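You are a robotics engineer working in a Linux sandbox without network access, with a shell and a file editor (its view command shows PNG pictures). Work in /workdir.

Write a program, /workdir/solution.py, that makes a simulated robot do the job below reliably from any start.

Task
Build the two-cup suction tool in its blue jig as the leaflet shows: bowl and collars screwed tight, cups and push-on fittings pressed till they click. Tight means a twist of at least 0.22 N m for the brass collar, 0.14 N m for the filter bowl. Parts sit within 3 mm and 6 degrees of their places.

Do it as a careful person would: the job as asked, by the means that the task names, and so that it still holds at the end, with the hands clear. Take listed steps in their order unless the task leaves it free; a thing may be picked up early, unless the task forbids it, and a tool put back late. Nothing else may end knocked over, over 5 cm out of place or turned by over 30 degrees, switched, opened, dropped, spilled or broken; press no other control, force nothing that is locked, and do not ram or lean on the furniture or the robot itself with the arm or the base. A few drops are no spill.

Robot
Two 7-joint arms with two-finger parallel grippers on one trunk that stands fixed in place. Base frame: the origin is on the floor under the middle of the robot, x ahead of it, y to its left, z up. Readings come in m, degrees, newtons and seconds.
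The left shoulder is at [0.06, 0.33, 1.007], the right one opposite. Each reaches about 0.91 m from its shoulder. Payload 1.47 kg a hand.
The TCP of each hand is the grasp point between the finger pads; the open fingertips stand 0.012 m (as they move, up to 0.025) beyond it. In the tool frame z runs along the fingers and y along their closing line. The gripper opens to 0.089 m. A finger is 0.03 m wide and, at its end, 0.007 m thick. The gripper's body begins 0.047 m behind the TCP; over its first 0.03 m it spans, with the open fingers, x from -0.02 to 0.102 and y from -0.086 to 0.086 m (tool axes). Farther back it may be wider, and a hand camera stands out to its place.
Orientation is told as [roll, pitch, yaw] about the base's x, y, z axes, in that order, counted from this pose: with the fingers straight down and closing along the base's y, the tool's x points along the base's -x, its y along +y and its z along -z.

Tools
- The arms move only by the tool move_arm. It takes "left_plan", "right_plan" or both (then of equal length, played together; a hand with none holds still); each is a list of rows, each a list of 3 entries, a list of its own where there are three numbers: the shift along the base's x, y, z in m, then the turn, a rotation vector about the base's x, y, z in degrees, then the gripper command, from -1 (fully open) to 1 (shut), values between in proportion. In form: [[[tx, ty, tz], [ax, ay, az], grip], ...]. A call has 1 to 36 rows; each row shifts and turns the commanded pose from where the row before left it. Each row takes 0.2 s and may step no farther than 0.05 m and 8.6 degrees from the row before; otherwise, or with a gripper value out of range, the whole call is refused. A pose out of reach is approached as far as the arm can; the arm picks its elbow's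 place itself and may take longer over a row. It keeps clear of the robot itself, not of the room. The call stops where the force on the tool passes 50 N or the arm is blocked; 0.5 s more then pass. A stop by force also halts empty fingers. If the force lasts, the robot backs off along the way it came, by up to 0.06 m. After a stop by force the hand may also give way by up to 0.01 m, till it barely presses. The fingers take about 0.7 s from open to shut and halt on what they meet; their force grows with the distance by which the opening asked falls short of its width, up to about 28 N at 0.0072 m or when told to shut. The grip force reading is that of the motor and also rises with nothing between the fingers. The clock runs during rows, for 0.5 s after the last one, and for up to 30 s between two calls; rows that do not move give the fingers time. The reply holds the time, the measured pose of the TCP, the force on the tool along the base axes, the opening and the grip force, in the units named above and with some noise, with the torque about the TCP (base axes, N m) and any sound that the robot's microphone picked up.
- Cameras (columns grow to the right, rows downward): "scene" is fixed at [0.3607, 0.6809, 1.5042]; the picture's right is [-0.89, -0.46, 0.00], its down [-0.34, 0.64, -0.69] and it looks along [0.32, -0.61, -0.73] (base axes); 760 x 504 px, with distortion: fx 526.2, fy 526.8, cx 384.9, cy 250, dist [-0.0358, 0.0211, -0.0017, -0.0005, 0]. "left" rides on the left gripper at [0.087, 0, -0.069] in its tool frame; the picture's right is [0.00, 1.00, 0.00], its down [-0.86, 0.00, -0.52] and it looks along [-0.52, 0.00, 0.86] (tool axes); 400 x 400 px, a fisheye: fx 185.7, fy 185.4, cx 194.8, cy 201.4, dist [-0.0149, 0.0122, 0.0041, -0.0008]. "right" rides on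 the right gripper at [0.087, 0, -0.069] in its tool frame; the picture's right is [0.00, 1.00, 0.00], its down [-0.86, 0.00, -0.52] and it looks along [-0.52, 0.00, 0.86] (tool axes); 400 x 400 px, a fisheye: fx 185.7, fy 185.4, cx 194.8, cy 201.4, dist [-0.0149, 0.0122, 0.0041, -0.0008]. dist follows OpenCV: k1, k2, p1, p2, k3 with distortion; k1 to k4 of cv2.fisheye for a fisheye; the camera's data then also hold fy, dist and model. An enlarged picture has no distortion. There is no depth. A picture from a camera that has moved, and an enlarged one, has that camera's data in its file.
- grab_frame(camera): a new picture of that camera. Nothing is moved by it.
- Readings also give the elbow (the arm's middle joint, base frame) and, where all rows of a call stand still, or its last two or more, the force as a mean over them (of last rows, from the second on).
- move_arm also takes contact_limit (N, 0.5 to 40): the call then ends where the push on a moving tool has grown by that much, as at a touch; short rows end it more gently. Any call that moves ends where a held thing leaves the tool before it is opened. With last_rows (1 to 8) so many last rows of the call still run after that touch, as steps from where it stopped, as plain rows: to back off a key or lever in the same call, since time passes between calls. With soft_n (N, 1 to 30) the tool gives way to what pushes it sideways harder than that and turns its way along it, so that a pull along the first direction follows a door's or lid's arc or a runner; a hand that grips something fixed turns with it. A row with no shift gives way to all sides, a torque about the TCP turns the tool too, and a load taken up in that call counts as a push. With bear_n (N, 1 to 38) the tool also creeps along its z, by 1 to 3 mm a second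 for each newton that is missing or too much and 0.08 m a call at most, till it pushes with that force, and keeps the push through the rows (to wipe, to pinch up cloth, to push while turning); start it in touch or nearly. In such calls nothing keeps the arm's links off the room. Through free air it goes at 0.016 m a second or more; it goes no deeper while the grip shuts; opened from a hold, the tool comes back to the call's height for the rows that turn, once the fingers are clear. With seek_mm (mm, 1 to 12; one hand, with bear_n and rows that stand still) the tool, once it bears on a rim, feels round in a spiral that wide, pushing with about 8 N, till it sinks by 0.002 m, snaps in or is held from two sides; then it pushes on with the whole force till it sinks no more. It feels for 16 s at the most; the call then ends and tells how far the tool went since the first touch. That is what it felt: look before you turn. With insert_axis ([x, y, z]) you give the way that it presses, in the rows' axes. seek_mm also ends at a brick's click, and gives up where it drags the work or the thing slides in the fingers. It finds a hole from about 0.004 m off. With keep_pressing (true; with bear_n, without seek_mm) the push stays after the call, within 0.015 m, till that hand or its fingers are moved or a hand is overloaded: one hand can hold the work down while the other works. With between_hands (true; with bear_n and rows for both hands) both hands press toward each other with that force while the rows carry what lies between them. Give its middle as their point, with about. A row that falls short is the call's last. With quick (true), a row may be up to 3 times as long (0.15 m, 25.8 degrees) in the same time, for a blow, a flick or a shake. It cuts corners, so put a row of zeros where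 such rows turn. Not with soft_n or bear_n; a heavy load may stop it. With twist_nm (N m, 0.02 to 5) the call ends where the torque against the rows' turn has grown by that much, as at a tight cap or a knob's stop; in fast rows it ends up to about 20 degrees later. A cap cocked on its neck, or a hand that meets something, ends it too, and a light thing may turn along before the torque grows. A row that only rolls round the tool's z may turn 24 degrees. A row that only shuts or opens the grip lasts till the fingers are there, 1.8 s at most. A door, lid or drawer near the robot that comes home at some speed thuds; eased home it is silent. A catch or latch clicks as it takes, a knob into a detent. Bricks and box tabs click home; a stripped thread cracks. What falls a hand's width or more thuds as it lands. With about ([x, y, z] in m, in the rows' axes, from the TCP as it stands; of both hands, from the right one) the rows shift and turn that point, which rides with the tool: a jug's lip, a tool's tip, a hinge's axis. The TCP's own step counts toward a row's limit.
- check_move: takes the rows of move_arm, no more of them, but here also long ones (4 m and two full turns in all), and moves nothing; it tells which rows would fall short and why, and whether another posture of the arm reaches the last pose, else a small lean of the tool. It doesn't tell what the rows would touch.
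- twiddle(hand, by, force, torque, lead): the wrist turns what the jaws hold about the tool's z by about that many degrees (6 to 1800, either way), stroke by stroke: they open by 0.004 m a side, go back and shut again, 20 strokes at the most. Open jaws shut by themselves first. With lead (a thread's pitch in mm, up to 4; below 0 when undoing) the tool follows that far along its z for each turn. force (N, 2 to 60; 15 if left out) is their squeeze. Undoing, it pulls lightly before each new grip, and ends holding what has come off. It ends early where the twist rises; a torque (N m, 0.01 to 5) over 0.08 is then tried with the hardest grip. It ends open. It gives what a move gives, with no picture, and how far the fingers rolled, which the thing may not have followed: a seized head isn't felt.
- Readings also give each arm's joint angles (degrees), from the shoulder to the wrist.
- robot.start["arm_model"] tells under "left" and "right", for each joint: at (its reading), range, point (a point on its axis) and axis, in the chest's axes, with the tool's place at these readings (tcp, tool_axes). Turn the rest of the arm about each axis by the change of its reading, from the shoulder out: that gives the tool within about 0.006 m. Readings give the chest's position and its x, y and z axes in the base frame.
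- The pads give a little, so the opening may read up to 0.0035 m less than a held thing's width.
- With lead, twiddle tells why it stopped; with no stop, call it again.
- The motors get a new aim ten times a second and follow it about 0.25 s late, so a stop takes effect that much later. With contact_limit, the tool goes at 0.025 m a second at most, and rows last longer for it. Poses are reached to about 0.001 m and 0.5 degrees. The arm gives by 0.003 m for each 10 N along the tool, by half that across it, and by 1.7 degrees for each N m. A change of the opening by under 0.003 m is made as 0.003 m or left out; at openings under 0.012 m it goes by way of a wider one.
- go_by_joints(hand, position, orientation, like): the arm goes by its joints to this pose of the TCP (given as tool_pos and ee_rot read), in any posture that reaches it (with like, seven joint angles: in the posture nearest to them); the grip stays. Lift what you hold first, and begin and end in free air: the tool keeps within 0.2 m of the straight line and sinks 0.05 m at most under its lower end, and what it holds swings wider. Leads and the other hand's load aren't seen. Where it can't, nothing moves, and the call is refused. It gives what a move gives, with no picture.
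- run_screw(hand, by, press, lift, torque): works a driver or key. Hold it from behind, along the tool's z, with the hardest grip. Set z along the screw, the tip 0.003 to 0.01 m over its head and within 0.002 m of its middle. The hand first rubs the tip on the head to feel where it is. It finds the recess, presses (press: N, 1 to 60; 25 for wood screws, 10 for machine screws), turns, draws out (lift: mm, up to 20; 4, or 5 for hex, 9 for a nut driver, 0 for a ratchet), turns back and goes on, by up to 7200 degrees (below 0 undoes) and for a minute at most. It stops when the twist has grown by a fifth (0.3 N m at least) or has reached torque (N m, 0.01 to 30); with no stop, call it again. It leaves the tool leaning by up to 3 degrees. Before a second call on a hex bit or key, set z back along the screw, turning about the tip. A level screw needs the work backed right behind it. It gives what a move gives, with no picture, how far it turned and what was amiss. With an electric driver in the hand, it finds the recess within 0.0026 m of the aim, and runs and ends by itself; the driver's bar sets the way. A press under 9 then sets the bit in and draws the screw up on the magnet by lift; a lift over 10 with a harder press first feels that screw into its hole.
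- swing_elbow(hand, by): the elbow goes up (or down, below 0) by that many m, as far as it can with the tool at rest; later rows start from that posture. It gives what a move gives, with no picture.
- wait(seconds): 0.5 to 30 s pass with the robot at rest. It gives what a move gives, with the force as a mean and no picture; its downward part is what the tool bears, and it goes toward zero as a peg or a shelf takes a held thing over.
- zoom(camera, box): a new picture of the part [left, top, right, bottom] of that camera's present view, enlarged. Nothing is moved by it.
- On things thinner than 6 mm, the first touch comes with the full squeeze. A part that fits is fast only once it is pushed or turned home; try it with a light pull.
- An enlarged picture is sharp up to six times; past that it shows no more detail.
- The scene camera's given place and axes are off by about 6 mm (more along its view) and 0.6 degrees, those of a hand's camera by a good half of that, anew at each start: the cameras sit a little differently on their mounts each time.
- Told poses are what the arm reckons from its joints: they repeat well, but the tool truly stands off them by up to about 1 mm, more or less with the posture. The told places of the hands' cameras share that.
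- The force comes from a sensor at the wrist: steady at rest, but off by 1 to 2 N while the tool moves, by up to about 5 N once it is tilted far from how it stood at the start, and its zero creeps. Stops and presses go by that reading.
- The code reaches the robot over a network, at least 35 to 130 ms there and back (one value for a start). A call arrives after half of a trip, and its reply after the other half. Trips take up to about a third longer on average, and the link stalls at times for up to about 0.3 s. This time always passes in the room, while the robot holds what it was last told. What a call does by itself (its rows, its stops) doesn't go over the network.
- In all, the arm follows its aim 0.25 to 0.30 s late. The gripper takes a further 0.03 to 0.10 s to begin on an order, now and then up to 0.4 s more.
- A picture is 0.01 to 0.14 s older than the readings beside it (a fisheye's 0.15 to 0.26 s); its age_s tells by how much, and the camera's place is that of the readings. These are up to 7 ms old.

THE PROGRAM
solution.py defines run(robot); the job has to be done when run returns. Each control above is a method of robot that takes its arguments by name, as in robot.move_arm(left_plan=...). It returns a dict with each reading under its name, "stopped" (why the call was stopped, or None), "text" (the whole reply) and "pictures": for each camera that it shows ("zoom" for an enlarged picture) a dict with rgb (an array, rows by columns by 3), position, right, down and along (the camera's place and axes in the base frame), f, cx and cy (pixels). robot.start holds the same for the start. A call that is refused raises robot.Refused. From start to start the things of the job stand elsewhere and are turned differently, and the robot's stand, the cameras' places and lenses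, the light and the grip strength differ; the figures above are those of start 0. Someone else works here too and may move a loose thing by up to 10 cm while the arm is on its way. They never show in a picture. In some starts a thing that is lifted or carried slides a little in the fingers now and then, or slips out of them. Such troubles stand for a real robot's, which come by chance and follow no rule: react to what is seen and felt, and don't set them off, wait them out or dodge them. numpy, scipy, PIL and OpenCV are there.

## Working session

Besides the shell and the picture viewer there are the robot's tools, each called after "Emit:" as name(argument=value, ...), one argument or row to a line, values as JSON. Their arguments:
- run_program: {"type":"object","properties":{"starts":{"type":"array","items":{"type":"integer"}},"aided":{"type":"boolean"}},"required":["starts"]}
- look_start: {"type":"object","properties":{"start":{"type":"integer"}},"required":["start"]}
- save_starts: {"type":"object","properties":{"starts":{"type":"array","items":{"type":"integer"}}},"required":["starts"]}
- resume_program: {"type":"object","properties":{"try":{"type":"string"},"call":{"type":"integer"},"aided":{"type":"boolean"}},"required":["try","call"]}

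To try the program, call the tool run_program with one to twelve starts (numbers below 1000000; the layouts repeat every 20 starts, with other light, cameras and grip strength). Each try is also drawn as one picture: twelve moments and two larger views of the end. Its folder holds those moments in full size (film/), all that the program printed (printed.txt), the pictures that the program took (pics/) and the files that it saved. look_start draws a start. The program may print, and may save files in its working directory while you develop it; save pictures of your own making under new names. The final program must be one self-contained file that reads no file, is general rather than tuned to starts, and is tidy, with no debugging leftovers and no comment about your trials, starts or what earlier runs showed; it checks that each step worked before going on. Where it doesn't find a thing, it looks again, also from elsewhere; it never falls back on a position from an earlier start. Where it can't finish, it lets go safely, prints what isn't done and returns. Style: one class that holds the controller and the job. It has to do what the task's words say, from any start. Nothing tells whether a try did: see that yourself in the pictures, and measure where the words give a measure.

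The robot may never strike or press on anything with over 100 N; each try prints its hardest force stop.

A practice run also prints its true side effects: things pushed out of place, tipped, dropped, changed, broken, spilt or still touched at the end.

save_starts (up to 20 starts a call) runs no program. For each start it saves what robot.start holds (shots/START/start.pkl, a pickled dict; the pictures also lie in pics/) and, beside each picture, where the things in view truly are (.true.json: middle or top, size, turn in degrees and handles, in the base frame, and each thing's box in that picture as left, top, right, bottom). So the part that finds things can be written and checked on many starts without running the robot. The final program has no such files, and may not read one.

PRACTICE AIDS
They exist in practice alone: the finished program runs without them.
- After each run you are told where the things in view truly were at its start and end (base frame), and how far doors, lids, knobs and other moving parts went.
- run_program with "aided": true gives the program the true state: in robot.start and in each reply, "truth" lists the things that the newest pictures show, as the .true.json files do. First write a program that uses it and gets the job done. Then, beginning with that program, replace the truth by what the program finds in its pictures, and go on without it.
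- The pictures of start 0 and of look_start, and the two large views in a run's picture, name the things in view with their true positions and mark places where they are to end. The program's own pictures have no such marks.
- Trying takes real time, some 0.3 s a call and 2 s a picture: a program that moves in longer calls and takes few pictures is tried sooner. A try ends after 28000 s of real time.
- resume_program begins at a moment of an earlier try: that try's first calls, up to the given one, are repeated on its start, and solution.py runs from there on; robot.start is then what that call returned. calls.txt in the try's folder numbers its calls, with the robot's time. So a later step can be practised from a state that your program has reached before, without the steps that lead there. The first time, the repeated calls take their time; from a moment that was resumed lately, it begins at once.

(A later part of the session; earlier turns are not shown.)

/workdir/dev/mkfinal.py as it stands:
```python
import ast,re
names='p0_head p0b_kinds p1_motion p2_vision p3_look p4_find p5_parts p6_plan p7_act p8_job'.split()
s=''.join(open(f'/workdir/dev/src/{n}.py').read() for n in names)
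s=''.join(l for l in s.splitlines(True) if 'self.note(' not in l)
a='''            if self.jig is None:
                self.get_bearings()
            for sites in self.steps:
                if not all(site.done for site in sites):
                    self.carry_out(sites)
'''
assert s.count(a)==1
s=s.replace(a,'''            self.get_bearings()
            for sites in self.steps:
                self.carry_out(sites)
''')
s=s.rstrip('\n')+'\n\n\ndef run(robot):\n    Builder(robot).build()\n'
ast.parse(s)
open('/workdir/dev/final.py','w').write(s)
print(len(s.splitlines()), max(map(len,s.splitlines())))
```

```bash
cd /workdir; sed -n '/^89[0-9] /,$p' runs/069_start155/notes.txt | cut -c1-200 | head -130
```

```text
892 1506 bar 806 [-0.128 -0.179  0.71   0.     0.     0.   ] 0.82
892 1506 barerr [ 0.3 -1. ]
896 1513 sink False 1.457 [ 0.3 -0.3  0.8]
897 1514 bear [0.1 0.1 0. ] [ 0.499 -0.5    2.802]
898 1514 bear [-0.1 -0.1 -0.1] [0.696 0.099 4.207]
899 1515 bear [-0.1 -0.1 -0.1] [ 0.095 -0.101  6.009]
900 1516 bear [ 0.  -0.1 -0.1] [-0.705 -0.601  8.009]
901 1517 bear [-0.2 -0.4 -0.2] [0.99  0.097 9.616]
902 1518 bear [ 0.2 -0.4 -0.7] [-0.709 -1.302 11.616]
904 1520 bear [0.  0.1 0. ] [-0.301 -0.5    4.202]
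905 1521 bear [ 0.  -0.1 -0.1] [-0.004 -0.001  5.407]
906 1521 bear [-0.2 -0.1 -0.2] [-0.007 -0.301  7.111]
907 1522 bear [-0.2 -0.1 -0.3] [-0.208 -0.702  8.713]
908 1523 bear [ 0.1 -1.1 -0.6] [-0.508 -1.401  9.913]
909 1524 bear [ 0.  -1.8 -0.8] [ 0.589 -1.401 11.517]
910 1525 bear [ 0.3 -1.9 -1.1] [ 0.388 -2.101 13.519]
911 1526 bear [ 0.4 -2.  -1.3] [ 1.387 -2.401 14.72 ]
912 1527 bear [ 0.6 -2.2 -2. ] [ 1.085 -2.801 15.523]
913 1528 bear [ 0.6 -2.3 -2.9] [ 1.284 -4.4   17.624]
914 1528 bear [ 0.5 -2.3 -3.1] [ 0.083 -4.9   19.325]
915 1529 bear [ 0.4 -2.6 -3.3] [ 0.781 -4.001 20.328]
916 1530 bear [ 0.4 -2.6 -3.4] [ 1.579 -4.101 21.932]
917 1532 bear [ 0.8 -3.4 -4. ] [ 1.674 -5.895 24.033]
918 1532 bear [ 0.8 -3.5 -4.2] [ 1.071 -5.893 25.235]
919 1533 bear [ 0.7 -3.5 -4.3] [ 1.669 -6.194 26.84 ]
920 1533 STOP stopped in row 6 (right hand): the arm was blocked; the commanded pose is now the measured one
921 1536 STOP stopped in row 3 (right hand): the held thing left the tool; the commanded pose is now the measured one
922 1538 TROUBLE the cup did not click
923 1538 inspect cup 0.877 1.701
923 1538 advance cup 0
927 1542 bar 818 [ 0.494 -0.09   0.547  0.     0.     0.   ] 0.829
927 1542 barerr [ 0.8 -1. ]
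931 1549 sink False 1.557 [0.209 0.095 1.094]
932 1550 bear [ 0.1  0.  -0.1] [ 0.308 -0.006  3.197]
933 1551 bear [ 0.  -0.2 -0.2] [0.703 0.694 4.902]
934 1552 bear [ 0.5 -0.3 -0.4] [-0.498 -0.205  6.803]
935 1553 bear [ 0.2 -0.2 -0.4] [1.197 0.292 7.511]
936 1554 bear [ 0.9 -0.7 -1.1] [ 0.797 -0.008  9.612]
937 1554 bear [ 0.7 -0.8 -1.3] [ 1.791 -0.007 10.617]
939 1556 bear [ 0.2  0.  -0.2] [-0.094  0.393  4.8  ]
940 1557 bear [ 0.2  0.2 -0.3] [ 0.502 -0.005  6.503]
941 1558 bear [ 0.1 -0.1 -0.5] [0.799 0.493 7.908]
942 1559 bear [ 0.7 -0.6 -0.8] [0.899 0.193 8.409]
943 1560 bear [ 0.9 -0.5 -1.2] [ 2.693  0.094 10.315]
944 1561 bear [ 0.8 -0.4 -1.3] [ 2.49   0.091 11.92 ]
945 1562 bear [ 1.2 -0.7 -1.6] [ 1.89  -0.608 13.52 ]
946 1562 bear [ 1.2 -0.8 -1.8] [ 2.588 -0.809 14.923]
947 1563 bear [ 1.8 -1.5 -3.2] [ 2.887 -1.31  15.426]
948 1564 bear [ 1.6 -1.3 -3.3] [ 2.485 -2.709 17.427]
949 1565 bear [ 1.3 -1.3 -3.4] [ 3.58  -1.912 18.735]
950 1566 bear [ 1.3 -1.3 -3.5] [ 1.78  -2.112 20.835]
951 1567 bear [ 1.3 -1.2 -3.5] [ 2.878 -2.213 21.738]
952 1568 bear [ 1.3 -1.2 -3.7] [ 1.976 -2.814 23.541]
953 1568 bear [ 1.2 -1.5 -3.7] [ 3.67  -1.915 25.249]
954 1569 bear [ 1.3 -1.4 -3.8] [ 1.469 -3.414 27.349]
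955 1569 STOP stopped in row 6 (right hand): the arm was blocked; the commanded pose is now the measured one
956 1572 STOP stopped in row 1 (right hand): the held thing left the tool; the commanded pose is now the measured one
957 1575 TROUBLE the cup did not click
958 1575 inspect cup 0.853 1.298
958 1575 advance cup 0
962 1579 bar 584 [-0.5    0.59   0.746  0.     0.     0.   ] 0.834
962 1579 barerr [ 0.3 -0.4]
966 1586 sink False 1.375 [0.    0.108 0.989]
967 1587 bear [-0.3 -0.3  0. ] [0.698 0.808 2.593]
968 1588 bear [ 0.  -0.1 -0.1] [-0.501  0.106  4.895]
969 1589 bear [-0.3 -0.2 -0.1] [1.195 0.107 6.6  ]
970 1590 bear [ 0.   0.  -0.2] [-1.804 -0.493  8.498]
971 1591 bear [-0.2 -0.1 -0.2] [-0.106 -0.295 10.404]
973 1592 bear [ 0.1  0.  -0.1] [-0.1   -0.692  3.189]
974 1593 bear [-0.1 -0.1 -0.1] [0.598 0.008 4.793]
975 1594 bear [-0.2 -0.1 -0.1] [0.096 0.009 7.196]
976 1595 bear [-0.1 -0.1 -0.2] [-0.304 -0.193  8.898]
977 1596 bear [-0.2 -0.1 -0.2] [ 0.093 -0.492 10.604]
978 1597 bear [-0.4 -0.3 -0.3] [ 0.092 -0.094 12.107]
979 1598 bear [-0.4 -0.4 -0.3] [-0.41  -0.394 13.711]
980 1598 bear [-0.4 -0.4 -0.4] [-1.311 -0.793 15.912]
981 1599 bear [-0.3 -0.4 -0.5] [-2.011 -1.093 18.212]
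982 1600 bear [-0.4 -0.5 -0.5] [-1.613 -1.695 19.818]
983 1601 bear [-1.  -2.8 -3.2] [-0.81  -3.095 19.812]
984 1602 bear [-0.7 -3.  -3.5] [-2.809 -4.193 21.709]
985 1603 bear [-0.7 -3.  -3.7] [-2.011 -5.593 23.51 ]
986 1603 HEARD ['heard: snap']
986 1604 bear [-0.7 -3.1 -3.7] [-0.912 -4.192 24.612]
987 1604 STOP stopped in row 3 (right hand): the held thing left the tool; the commanded pose is now the measured one
991 1611 bar 706 [ 0.378 -0.11   0.25   0.     0.     0.   ] 0.887
991 1611 barerr [ 0.6 -0.6]
```

```bash
cd /workdir/dev; python3 mkfinal.py && python3 lint.py && cp final.py ../solution.py; wc ../solution.py; diff final_065.py final.py
```

```text
2250 119
Counter({100: 115, 110: 83})
no docstring: ['heading', 'unit', 'wrap', 'raised', 'top_of', 'pixels', 'grid', 'middle', 'solids_of', 'slimmest', 'upright', 'on_round_end', 'leans', 'in_room', '__init__', 'describe_arm', 'call', 'joints', 'width', 'rows', 'line', 'grip', 'mounted', 'cargo', 'ways', 'corrected', 'square', 'on_table', 'holding', 'check_grip', 'let_go', 'run']
  2250  14368 120417 ../solution.py
254c254
<                      "round": hull[0].round, "either_way": False, "mark": look[0].paint,
---
>                      "round": hull[0].round, "either_way": False, "marks": [look[0].paint],
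281c281
<                  [drum(17.5, (0, 44))]),
---
>                  [drum(17.5, (0, 44))], marks=["dark", "clear"]),
283c283
<                    [drum(12, (0, 36))], mark="yellow"),
---
>                    [drum(12, (0, 36))], marks=["yellow"]),
285c285
<                      [drum(9, (0, 28))], mark="orange"),
---
>                      [drum(9, (0, 28))], marks=["orange"]),
338a339,340
> WALL = 0.74
> ELBOW_ROOM = 0.175
360a363,364
> # How paints look in a glare or in the shade.
> ALSO_LOOKS = (("steel", "white"), ("clear", "white"), ("brass", "white"), ("brass", "cream"), ("yellow", "ochre"))
501c505
<         self.table = Record(z=0.74, front=0.3, sides=(-0.54, 0.8))
---
>         self.table = Record(z=0.74, front=0.3, wall=-0.58)
662a667
>         good &= elbow[:, 1] > min(self.table.wall + ELBOW_ROOM, self.now[hand + "_elbow"][1] - 0.005)
665c670
<             good &= centre[:, 1] - radius > self.table.sides[0]
---
>             good &= centre[:, 1] - radius > self.table.wall + 0.04
840c845
<         if abs(self.joints(hand)[2]) > 0.45:
---
>         if abs(self.joints(hand)[2]) > 0.45 or self.now[hand + "_elbow"][1] < self.table.wall + ELBOW_ROOM + 0.02:
1154,1157c1159
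<         """For each paint a map, from -1 up, of how much likelier it is than the table or anything else.
< 
<         Steel in a glare looks white, and yellow in the shade looks ochre.
<         """
---
>         """For each paint a map, from -1 up, of how much likelier it is than the table or anything else."""
1161,1162c1163,1164
<         logs.update(steel=np.maximum(logs["steel"], logs["white"]),
<                     yellow=np.maximum(logs["yellow"], logs.pop("ochre")))
---
>         for paint, look in ALSO_LOOKS:
>             logs[paint] = np.maximum(logs[paint], logs[look])
1234a1237,1243
>     @staticmethod
>     def patches(view, paint):
>         """The middles, in pixels, of the patches of a paint that are large enough to belong to a part."""
>         blurred = cv2.GaussianBlur(view.evidence[paint], (0, 0), 2 * view.scale)
>         _, _, stats, centres = cv2.connectedComponentsWithStats((blurred > 0.15).astype(np.uint8))
>         return centres[1:][stats[1:, cv2.CC_STAT_AREA] > 50 * view.scale ** 2]
> 
1239,1244c1248,1249
<             known = KINDS[kind]
<             blurred = cv2.GaussianBlur(view.evidence[known.mark], (0, 0), 2 * view.scale)
<             _, _, stats, centres = cv2.connectedComponentsWithStats((blurred > 0.15).astype(np.uint8))
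<             radius = known.girth.min() / 2
<             points = [on_level(view, centre, view.level + radius)
<                       for centre in centres[1:][stats[1:, cv2.CC_STAT_AREA] > 50 * view.scale ** 2]]
---
>             points = [on_level(view, centre, view.level + KINDS[kind].girth.min() / 2)
>                       for paint in KINDS[kind].marks for centre in self.patches(view, paint)]
1758c1763
<             self.lower(hand, pose[2] - 0.01, 0.001)
---
>             self.lower(hand, pose[2] - 0.025, 0.001)
1761,1763d1765
<         if short > 0.018:
<             self.rise(hand)
<             raise RuntimeError(f"something is in the way where the {arm.load.kind} is to be put down")
1765a1768,1771
>         if short > 0.018:
>             arm.load = in_hand(part, *self.tool(hand))
>             self.rise(hand)
>             raise RuntimeError(f"the {part.kind} touches down too early: it has slid or something is in the way")
1994c2000
<         self.table.sides = self.jig.position[1] + np.array([-0.71, 0.71])
---
>         self.table.wall = self.jig.position[1] - WALL
```

```bash
cd /workdir; sed -n 1,235p solution.py
```

```text
"""Builds the two-cup suction tool in its jig, step by step as the leaflet shows.

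A pose is (x, y, z, yaw, tilt): the TCP, the heading of the hand and its lean about the closing
line, in m and degrees. A body is a part, the jig or the leaflet: a kind, a position and axes.
"""
import re
from contextlib import suppress
from copy import copy
from functools import lru_cache
from itertools import combinations, product
from types import SimpleNamespace as Record

import cv2
import numpy as np
from scipy.optimize import least_squares
from scipy.spatial.transform import Rotation

MM = 0.001
UP = np.array([0.0, 0.0, 1.0])
HANDS = ("left", "right")
OPEN = 0.089
CAMERA_AT = np.array([0.087, 0.0, -0.069])
CAMERA_AXES = np.array([[0, 1, 0], [-0.8555, 0, -0.5178], [-0.5178, 0, 0.8555]]).T
UPRIGHT_ARM = [0, 0, 0, 90, 0, 70, 0]
CORNERS = np.array(list(product((-1.0, 1.0), repeat=3)))
RINGS = np.array([[np.cos(a), np.sin(a), z] for a in np.arange(24) * np.pi / 12 for z in (-1, 1)])


def turn(vector):
    """The matrix of a rotation vector in degrees."""
    return Rotation.from_rotvec(vector, degrees=True).as_matrix()


def attitude(poses):
    """The tool's axes at one pose or many."""
    yaw, tilt = np.radians(poses[..., 3]), np.radians(poses[..., 4])
    cy, sy, ct, st = np.cos(yaw), np.sin(yaw), np.cos(tilt), np.sin(tilt)
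    rows = [[-cy * ct, -sy, -cy * st], [-sy * ct, cy, -sy * st], [st, 0 * st, -ct]]
    return np.moveaxis(np.array(rows), (0, 1), (-2, -1))


def heading(vector):
    return np.degrees(np.arctan2(vector[..., 1], vector[..., 0]))


def unit(vectors):
    return vectors / (np.linalg.norm(vectors, axis=-1, keepdims=True) + 1e-12)


def wrap(angle):
    return (angle + 180) % 360 - 180


def raised(pose, height, way=UP):
    return pose + np.append(height * way, (0, 0))


def between(start, goal, pace=0.04, swing=7.5):
    """Evenly spaced poses after start, up to goal."""
    step = goal - start
    count = int(np.ceil(max(np.linalg.norm(step[:3]) / pace, np.hypot(*step[3:]) / swing, 1)))
    return start + np.arange(1, count + 1)[:, None] / count * step


def box(xs, ys, zs, paint=None, axes=np.eye(3), origin=(0, 0, 0)):
    """A solid from its extents in mm."""
    low, high = np.sort(np.array([xs, ys, zs], float)).T * MM
    return Record(centre=np.array(origin) * MM + axes @ (low + high) / 2, axes=axes,
                  half=(high - low) / 2, round=False, paint=paint)


def drum(radius, zs, paint=None, x=0, y=0):
    """An upright cylinder, in mm."""
    solid = box((x - radius, x + radius), (y - radius, y + radius), zs, paint)
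    solid.round = True
    return solid


def placed(solids, position, axes, margin=0.0):
    """The solids of a body, moved to its place and grown by a margin."""
    return [Record(centre=position + axes @ s.centre, axes=axes @ s.axes, half=s.half + margin,
                   round=s.round, paint=s.paint) for s in solids]


def distance(points, solid):
    """Signed distances of points from a solid."""
    local = (points - solid.centre) @ solid.axes
    if solid.round:
        over = np.stack([np.hypot(local[:, 0], local[:, 1]) - solid.half[0],
                         np.abs(local[:, 2]) - solid.half[2]], 1)
    else:
        over = np.abs(local) - solid.half
    return np.linalg.norm(np.maximum(over, 0), axis=1) + np.minimum(over.max(1), 0)


def top_of(solid):
    return solid.centre[2] + np.abs(solid.axes[2]) @ solid.half


def skin(solid, spacing):
    """Points on the surface of a solid, its edges included."""
    counts = np.ceil(2 * solid.half / spacing).astype(int) + 1
    grid = np.stack(np.meshgrid(*(np.linspace(-1, 1, n) for n in counts)), -1).reshape(-1, 3)
    grid = grid[np.abs(grid).max(1) > 0.999]
    if solid.round:
        flat = grid[:, :2]
        flat *= (np.abs(flat).max(1) / np.maximum(np.hypot(*flat.T), 1e-9))[:, None]
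    return solid.centre + (grid * solid.half) @ solid.axes.T


def fingertip(width):
    """How far the fingertips stand beyond the TCP at an opening."""
    return np.sqrt(0.055 ** 2 - (width / 2 - 0.009) ** 2) - 0.030


def hand_solids(width):
    """Fingers, links, body and camera of a hand, in the tool's axes."""
    half, tip = width / 2 / MM, fingertip(width) / MM
    knuckle = np.array([54 + 0.74 * half, np.interp(half, (0, 27, 45), (-41, -55, -72))])
    solids = [box((-27, 27), (-52, 52), (-82, -47)), box((-35, 35), (-52, 52), (-135, -82)),
              box((-58, -33), (-15, 15), (-120, -83)),
              box((-14, 14), (-14, 14), (-27, 0), axes=turn([0, -31, 0]), origin=(84, 0, -73)),
              box((-60, 0), (-6, 6), (-6, 6), axes=turn([0, -33, 0]), origin=(82, 0, -90))]
    for side in (-1, 1):
        solids.append(box((-15.5, 15.5), side * np.array([half, half + 7]), (tip - 11, tip)))
        solids.append(box((-15.5, 15.5), side * np.array([half, half + 14]), (tip - 40, tip - 11)))
        solids.append(box((-15, 15), side * np.array([half, half + 18]), (-50, tip - 40)))
        for start in (np.array([half + 18, tip - 45]), np.array([50, knuckle[1] - 22])):
            span = (knuckle - start) * (side, 1)
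            axes = turn([np.degrees(np.arctan2(span[1], span[0])), 0, 0])
            inward = side * (-10 if span[1] < 0 else 10)
            solids.append(box((-8, 8), (0, np.hypot(*span)), (0, inward), axes=axes,
                              origin=(0, side * start[0], start[1])))
    return solids


@lru_cache(maxsize=None)
def hand_points(millimetres):
    """Points on the outside of a hand at an opening."""
    return np.vstack([skin(solid, 0.007 if solid.centre[2] > -0.09 else 0.014)
                      for solid in hand_solids(millimetres * MM)])


def hidden(points, eye, solids):
    """Which points lie behind or inside any of the solids, seen from the eye."""
    result = np.zeros(len(points), bool)
    for solid in solids:
        half = solid.half - 0.3 * MM
        if half.min() <= 0:
            continue
        start, ray = (eye - solid.centre) @ solid.axes, (points - eye) @ solid.axes + 1e-12
        ends = np.sort([(-half - start) / ray, (half - start) / ray], 0)
        enter, leave = ends[0].max(1), ends[1].min(1)
        if solid.round:
            a, b = (ray[:, :2] ** 2).sum(1), ray[:, :2] @ start[:2]
            square = b ** 2 - a * (start[:2] @ start[:2] - half[0] ** 2)
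            root = np.sqrt(np.maximum(square, 0))
            enter, leave = np.maximum(enter, (-b - root) / a), np.minimum(leave, (-b + root) / a)
        result |= (enter < leave) & (enter < 1) & (leave > 0)
    return result


def contours(solid, eye, spacing):
    """Points on the edges and the outline of a solid, and the edges' directions there."""
    half, points, ways, lines = solid.half, [], [], []
    if solid.round:
        angles = np.linspace(0, 2 * np.pi, max(12, int(2 * np.pi * half[0] / spacing)), endpoint=False)
        ring = np.stack([np.cos(angles), np.sin(angles), 0 * angles], 1)
        for level in {-half[2], half[2]}:
            points.append(ring * half[0] + level * UP)
            ways.append(np.cross(UP, ring))
        local = (eye - solid.centre) @ solid.axes
        spread = np.arccos(min(half[0] / np.hypot(*local[:2]), 1))
        for angle in np.arctan2(local[1], local[0]) + np.array([-spread, spread]):
            lines.append((half[0] * np.array([np.cos(angle), np.sin(angle), 0]), 2))
    else:
        lines = [(np.roll([0, a, b], axis) * half, axis) for axis in range(3) for a in (-1, 1) for b in (-1, 1)]
    for middle, axis in lines:
        count = int(2 * half[axis] / spacing)
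        way = np.tile(np.eye(3)[axis], (count, 1))
        points.append(middle + way * ((np.arange(count)[:, None] + 0.5) / max(count, 1) * 2 - 1) * half[axis])
        ways.append(way)
    return solid.centre + np.vstack(points) @ solid.axes.T, np.vstack(ways) @ solid.axes.T


def pixels(view, points):
    local = (points - view.position) @ view.axes
    return view.f * local[..., :2] / np.maximum(local[..., 2:], 0.01) + view.middle


def sample(image, places):
    """The image's values at pixel places of any shape."""
    flat = places.reshape(-1, 2).astype(np.float32)
    padded = np.vstack([flat, np.zeros((512 - len(flat) % 512, 2), np.float32)]).reshape(-1, 512, 2)
    values = cv2.remap(image, padded, None, cv2.INTER_LINEAR, borderMode=cv2.BORDER_REPLICATE)
    return values.reshape(-1, *image.shape[2:])[:len(flat)].reshape(*places.shape[:-1], *image.shape[2:])


def moved(points, change, pivot, axes=np.eye(3)):
    """Points after a shift (mm) and a turn (degrees) about a pivot, both told in the given axes."""
    return (points - pivot) @ turn(axes @ change[3:6]).T + pivot + axes @ change[:3] * MM


def shifted(body, change, pivot, axes=np.eye(3)):
    """A body after the same kind of change."""
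    return Record(kind=body.kind, position=moved(body.position, change, pivot, axes),
                  axes=turn(axes @ change[3:6]) @ body.axes)


def grid(half, step, dimensions):
    return np.array(list(product(np.arange(-half, half + step / 2, step), repeat=dimensions)))


def on_level(view, places, level):
    """The points at a height that pixel places show."""
    rays = np.concatenate([(places - view.middle) / view.f, np.ones_like(places[..., :1])], -1) @ view.axes.T
    return view.position + rays * ((level - view.position[2]) / np.minimum(rays[..., 2:], -1e-3))


def silhouette(view, solid):
    """The corners, in pixels, of the convex outline of a solid."""
    corners = (RINGS if solid.round else CORNERS) * solid.half @ solid.axes.T + solid.centre
    return cv2.convexHull(pixels(view, corners).astype(np.float32))[:, 0]


def cover(view, solids):
    """A mask of the pixels that solids take up."""
    mask = np.zeros(view.image.shape[:2], np.uint8)
    for solid in solids:
        if ((solid.centre - view.position) @ view.axes[:, 2]) > 0:
            cv2.fillConvexPoly(mask, np.round(16 * silhouette(view, solid)).astype(np.int32), 1, shift=4)
    return mask > 0


def stack(paint, radius, low, high, below=0.0, above=0.0, x=0, y=0):
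```

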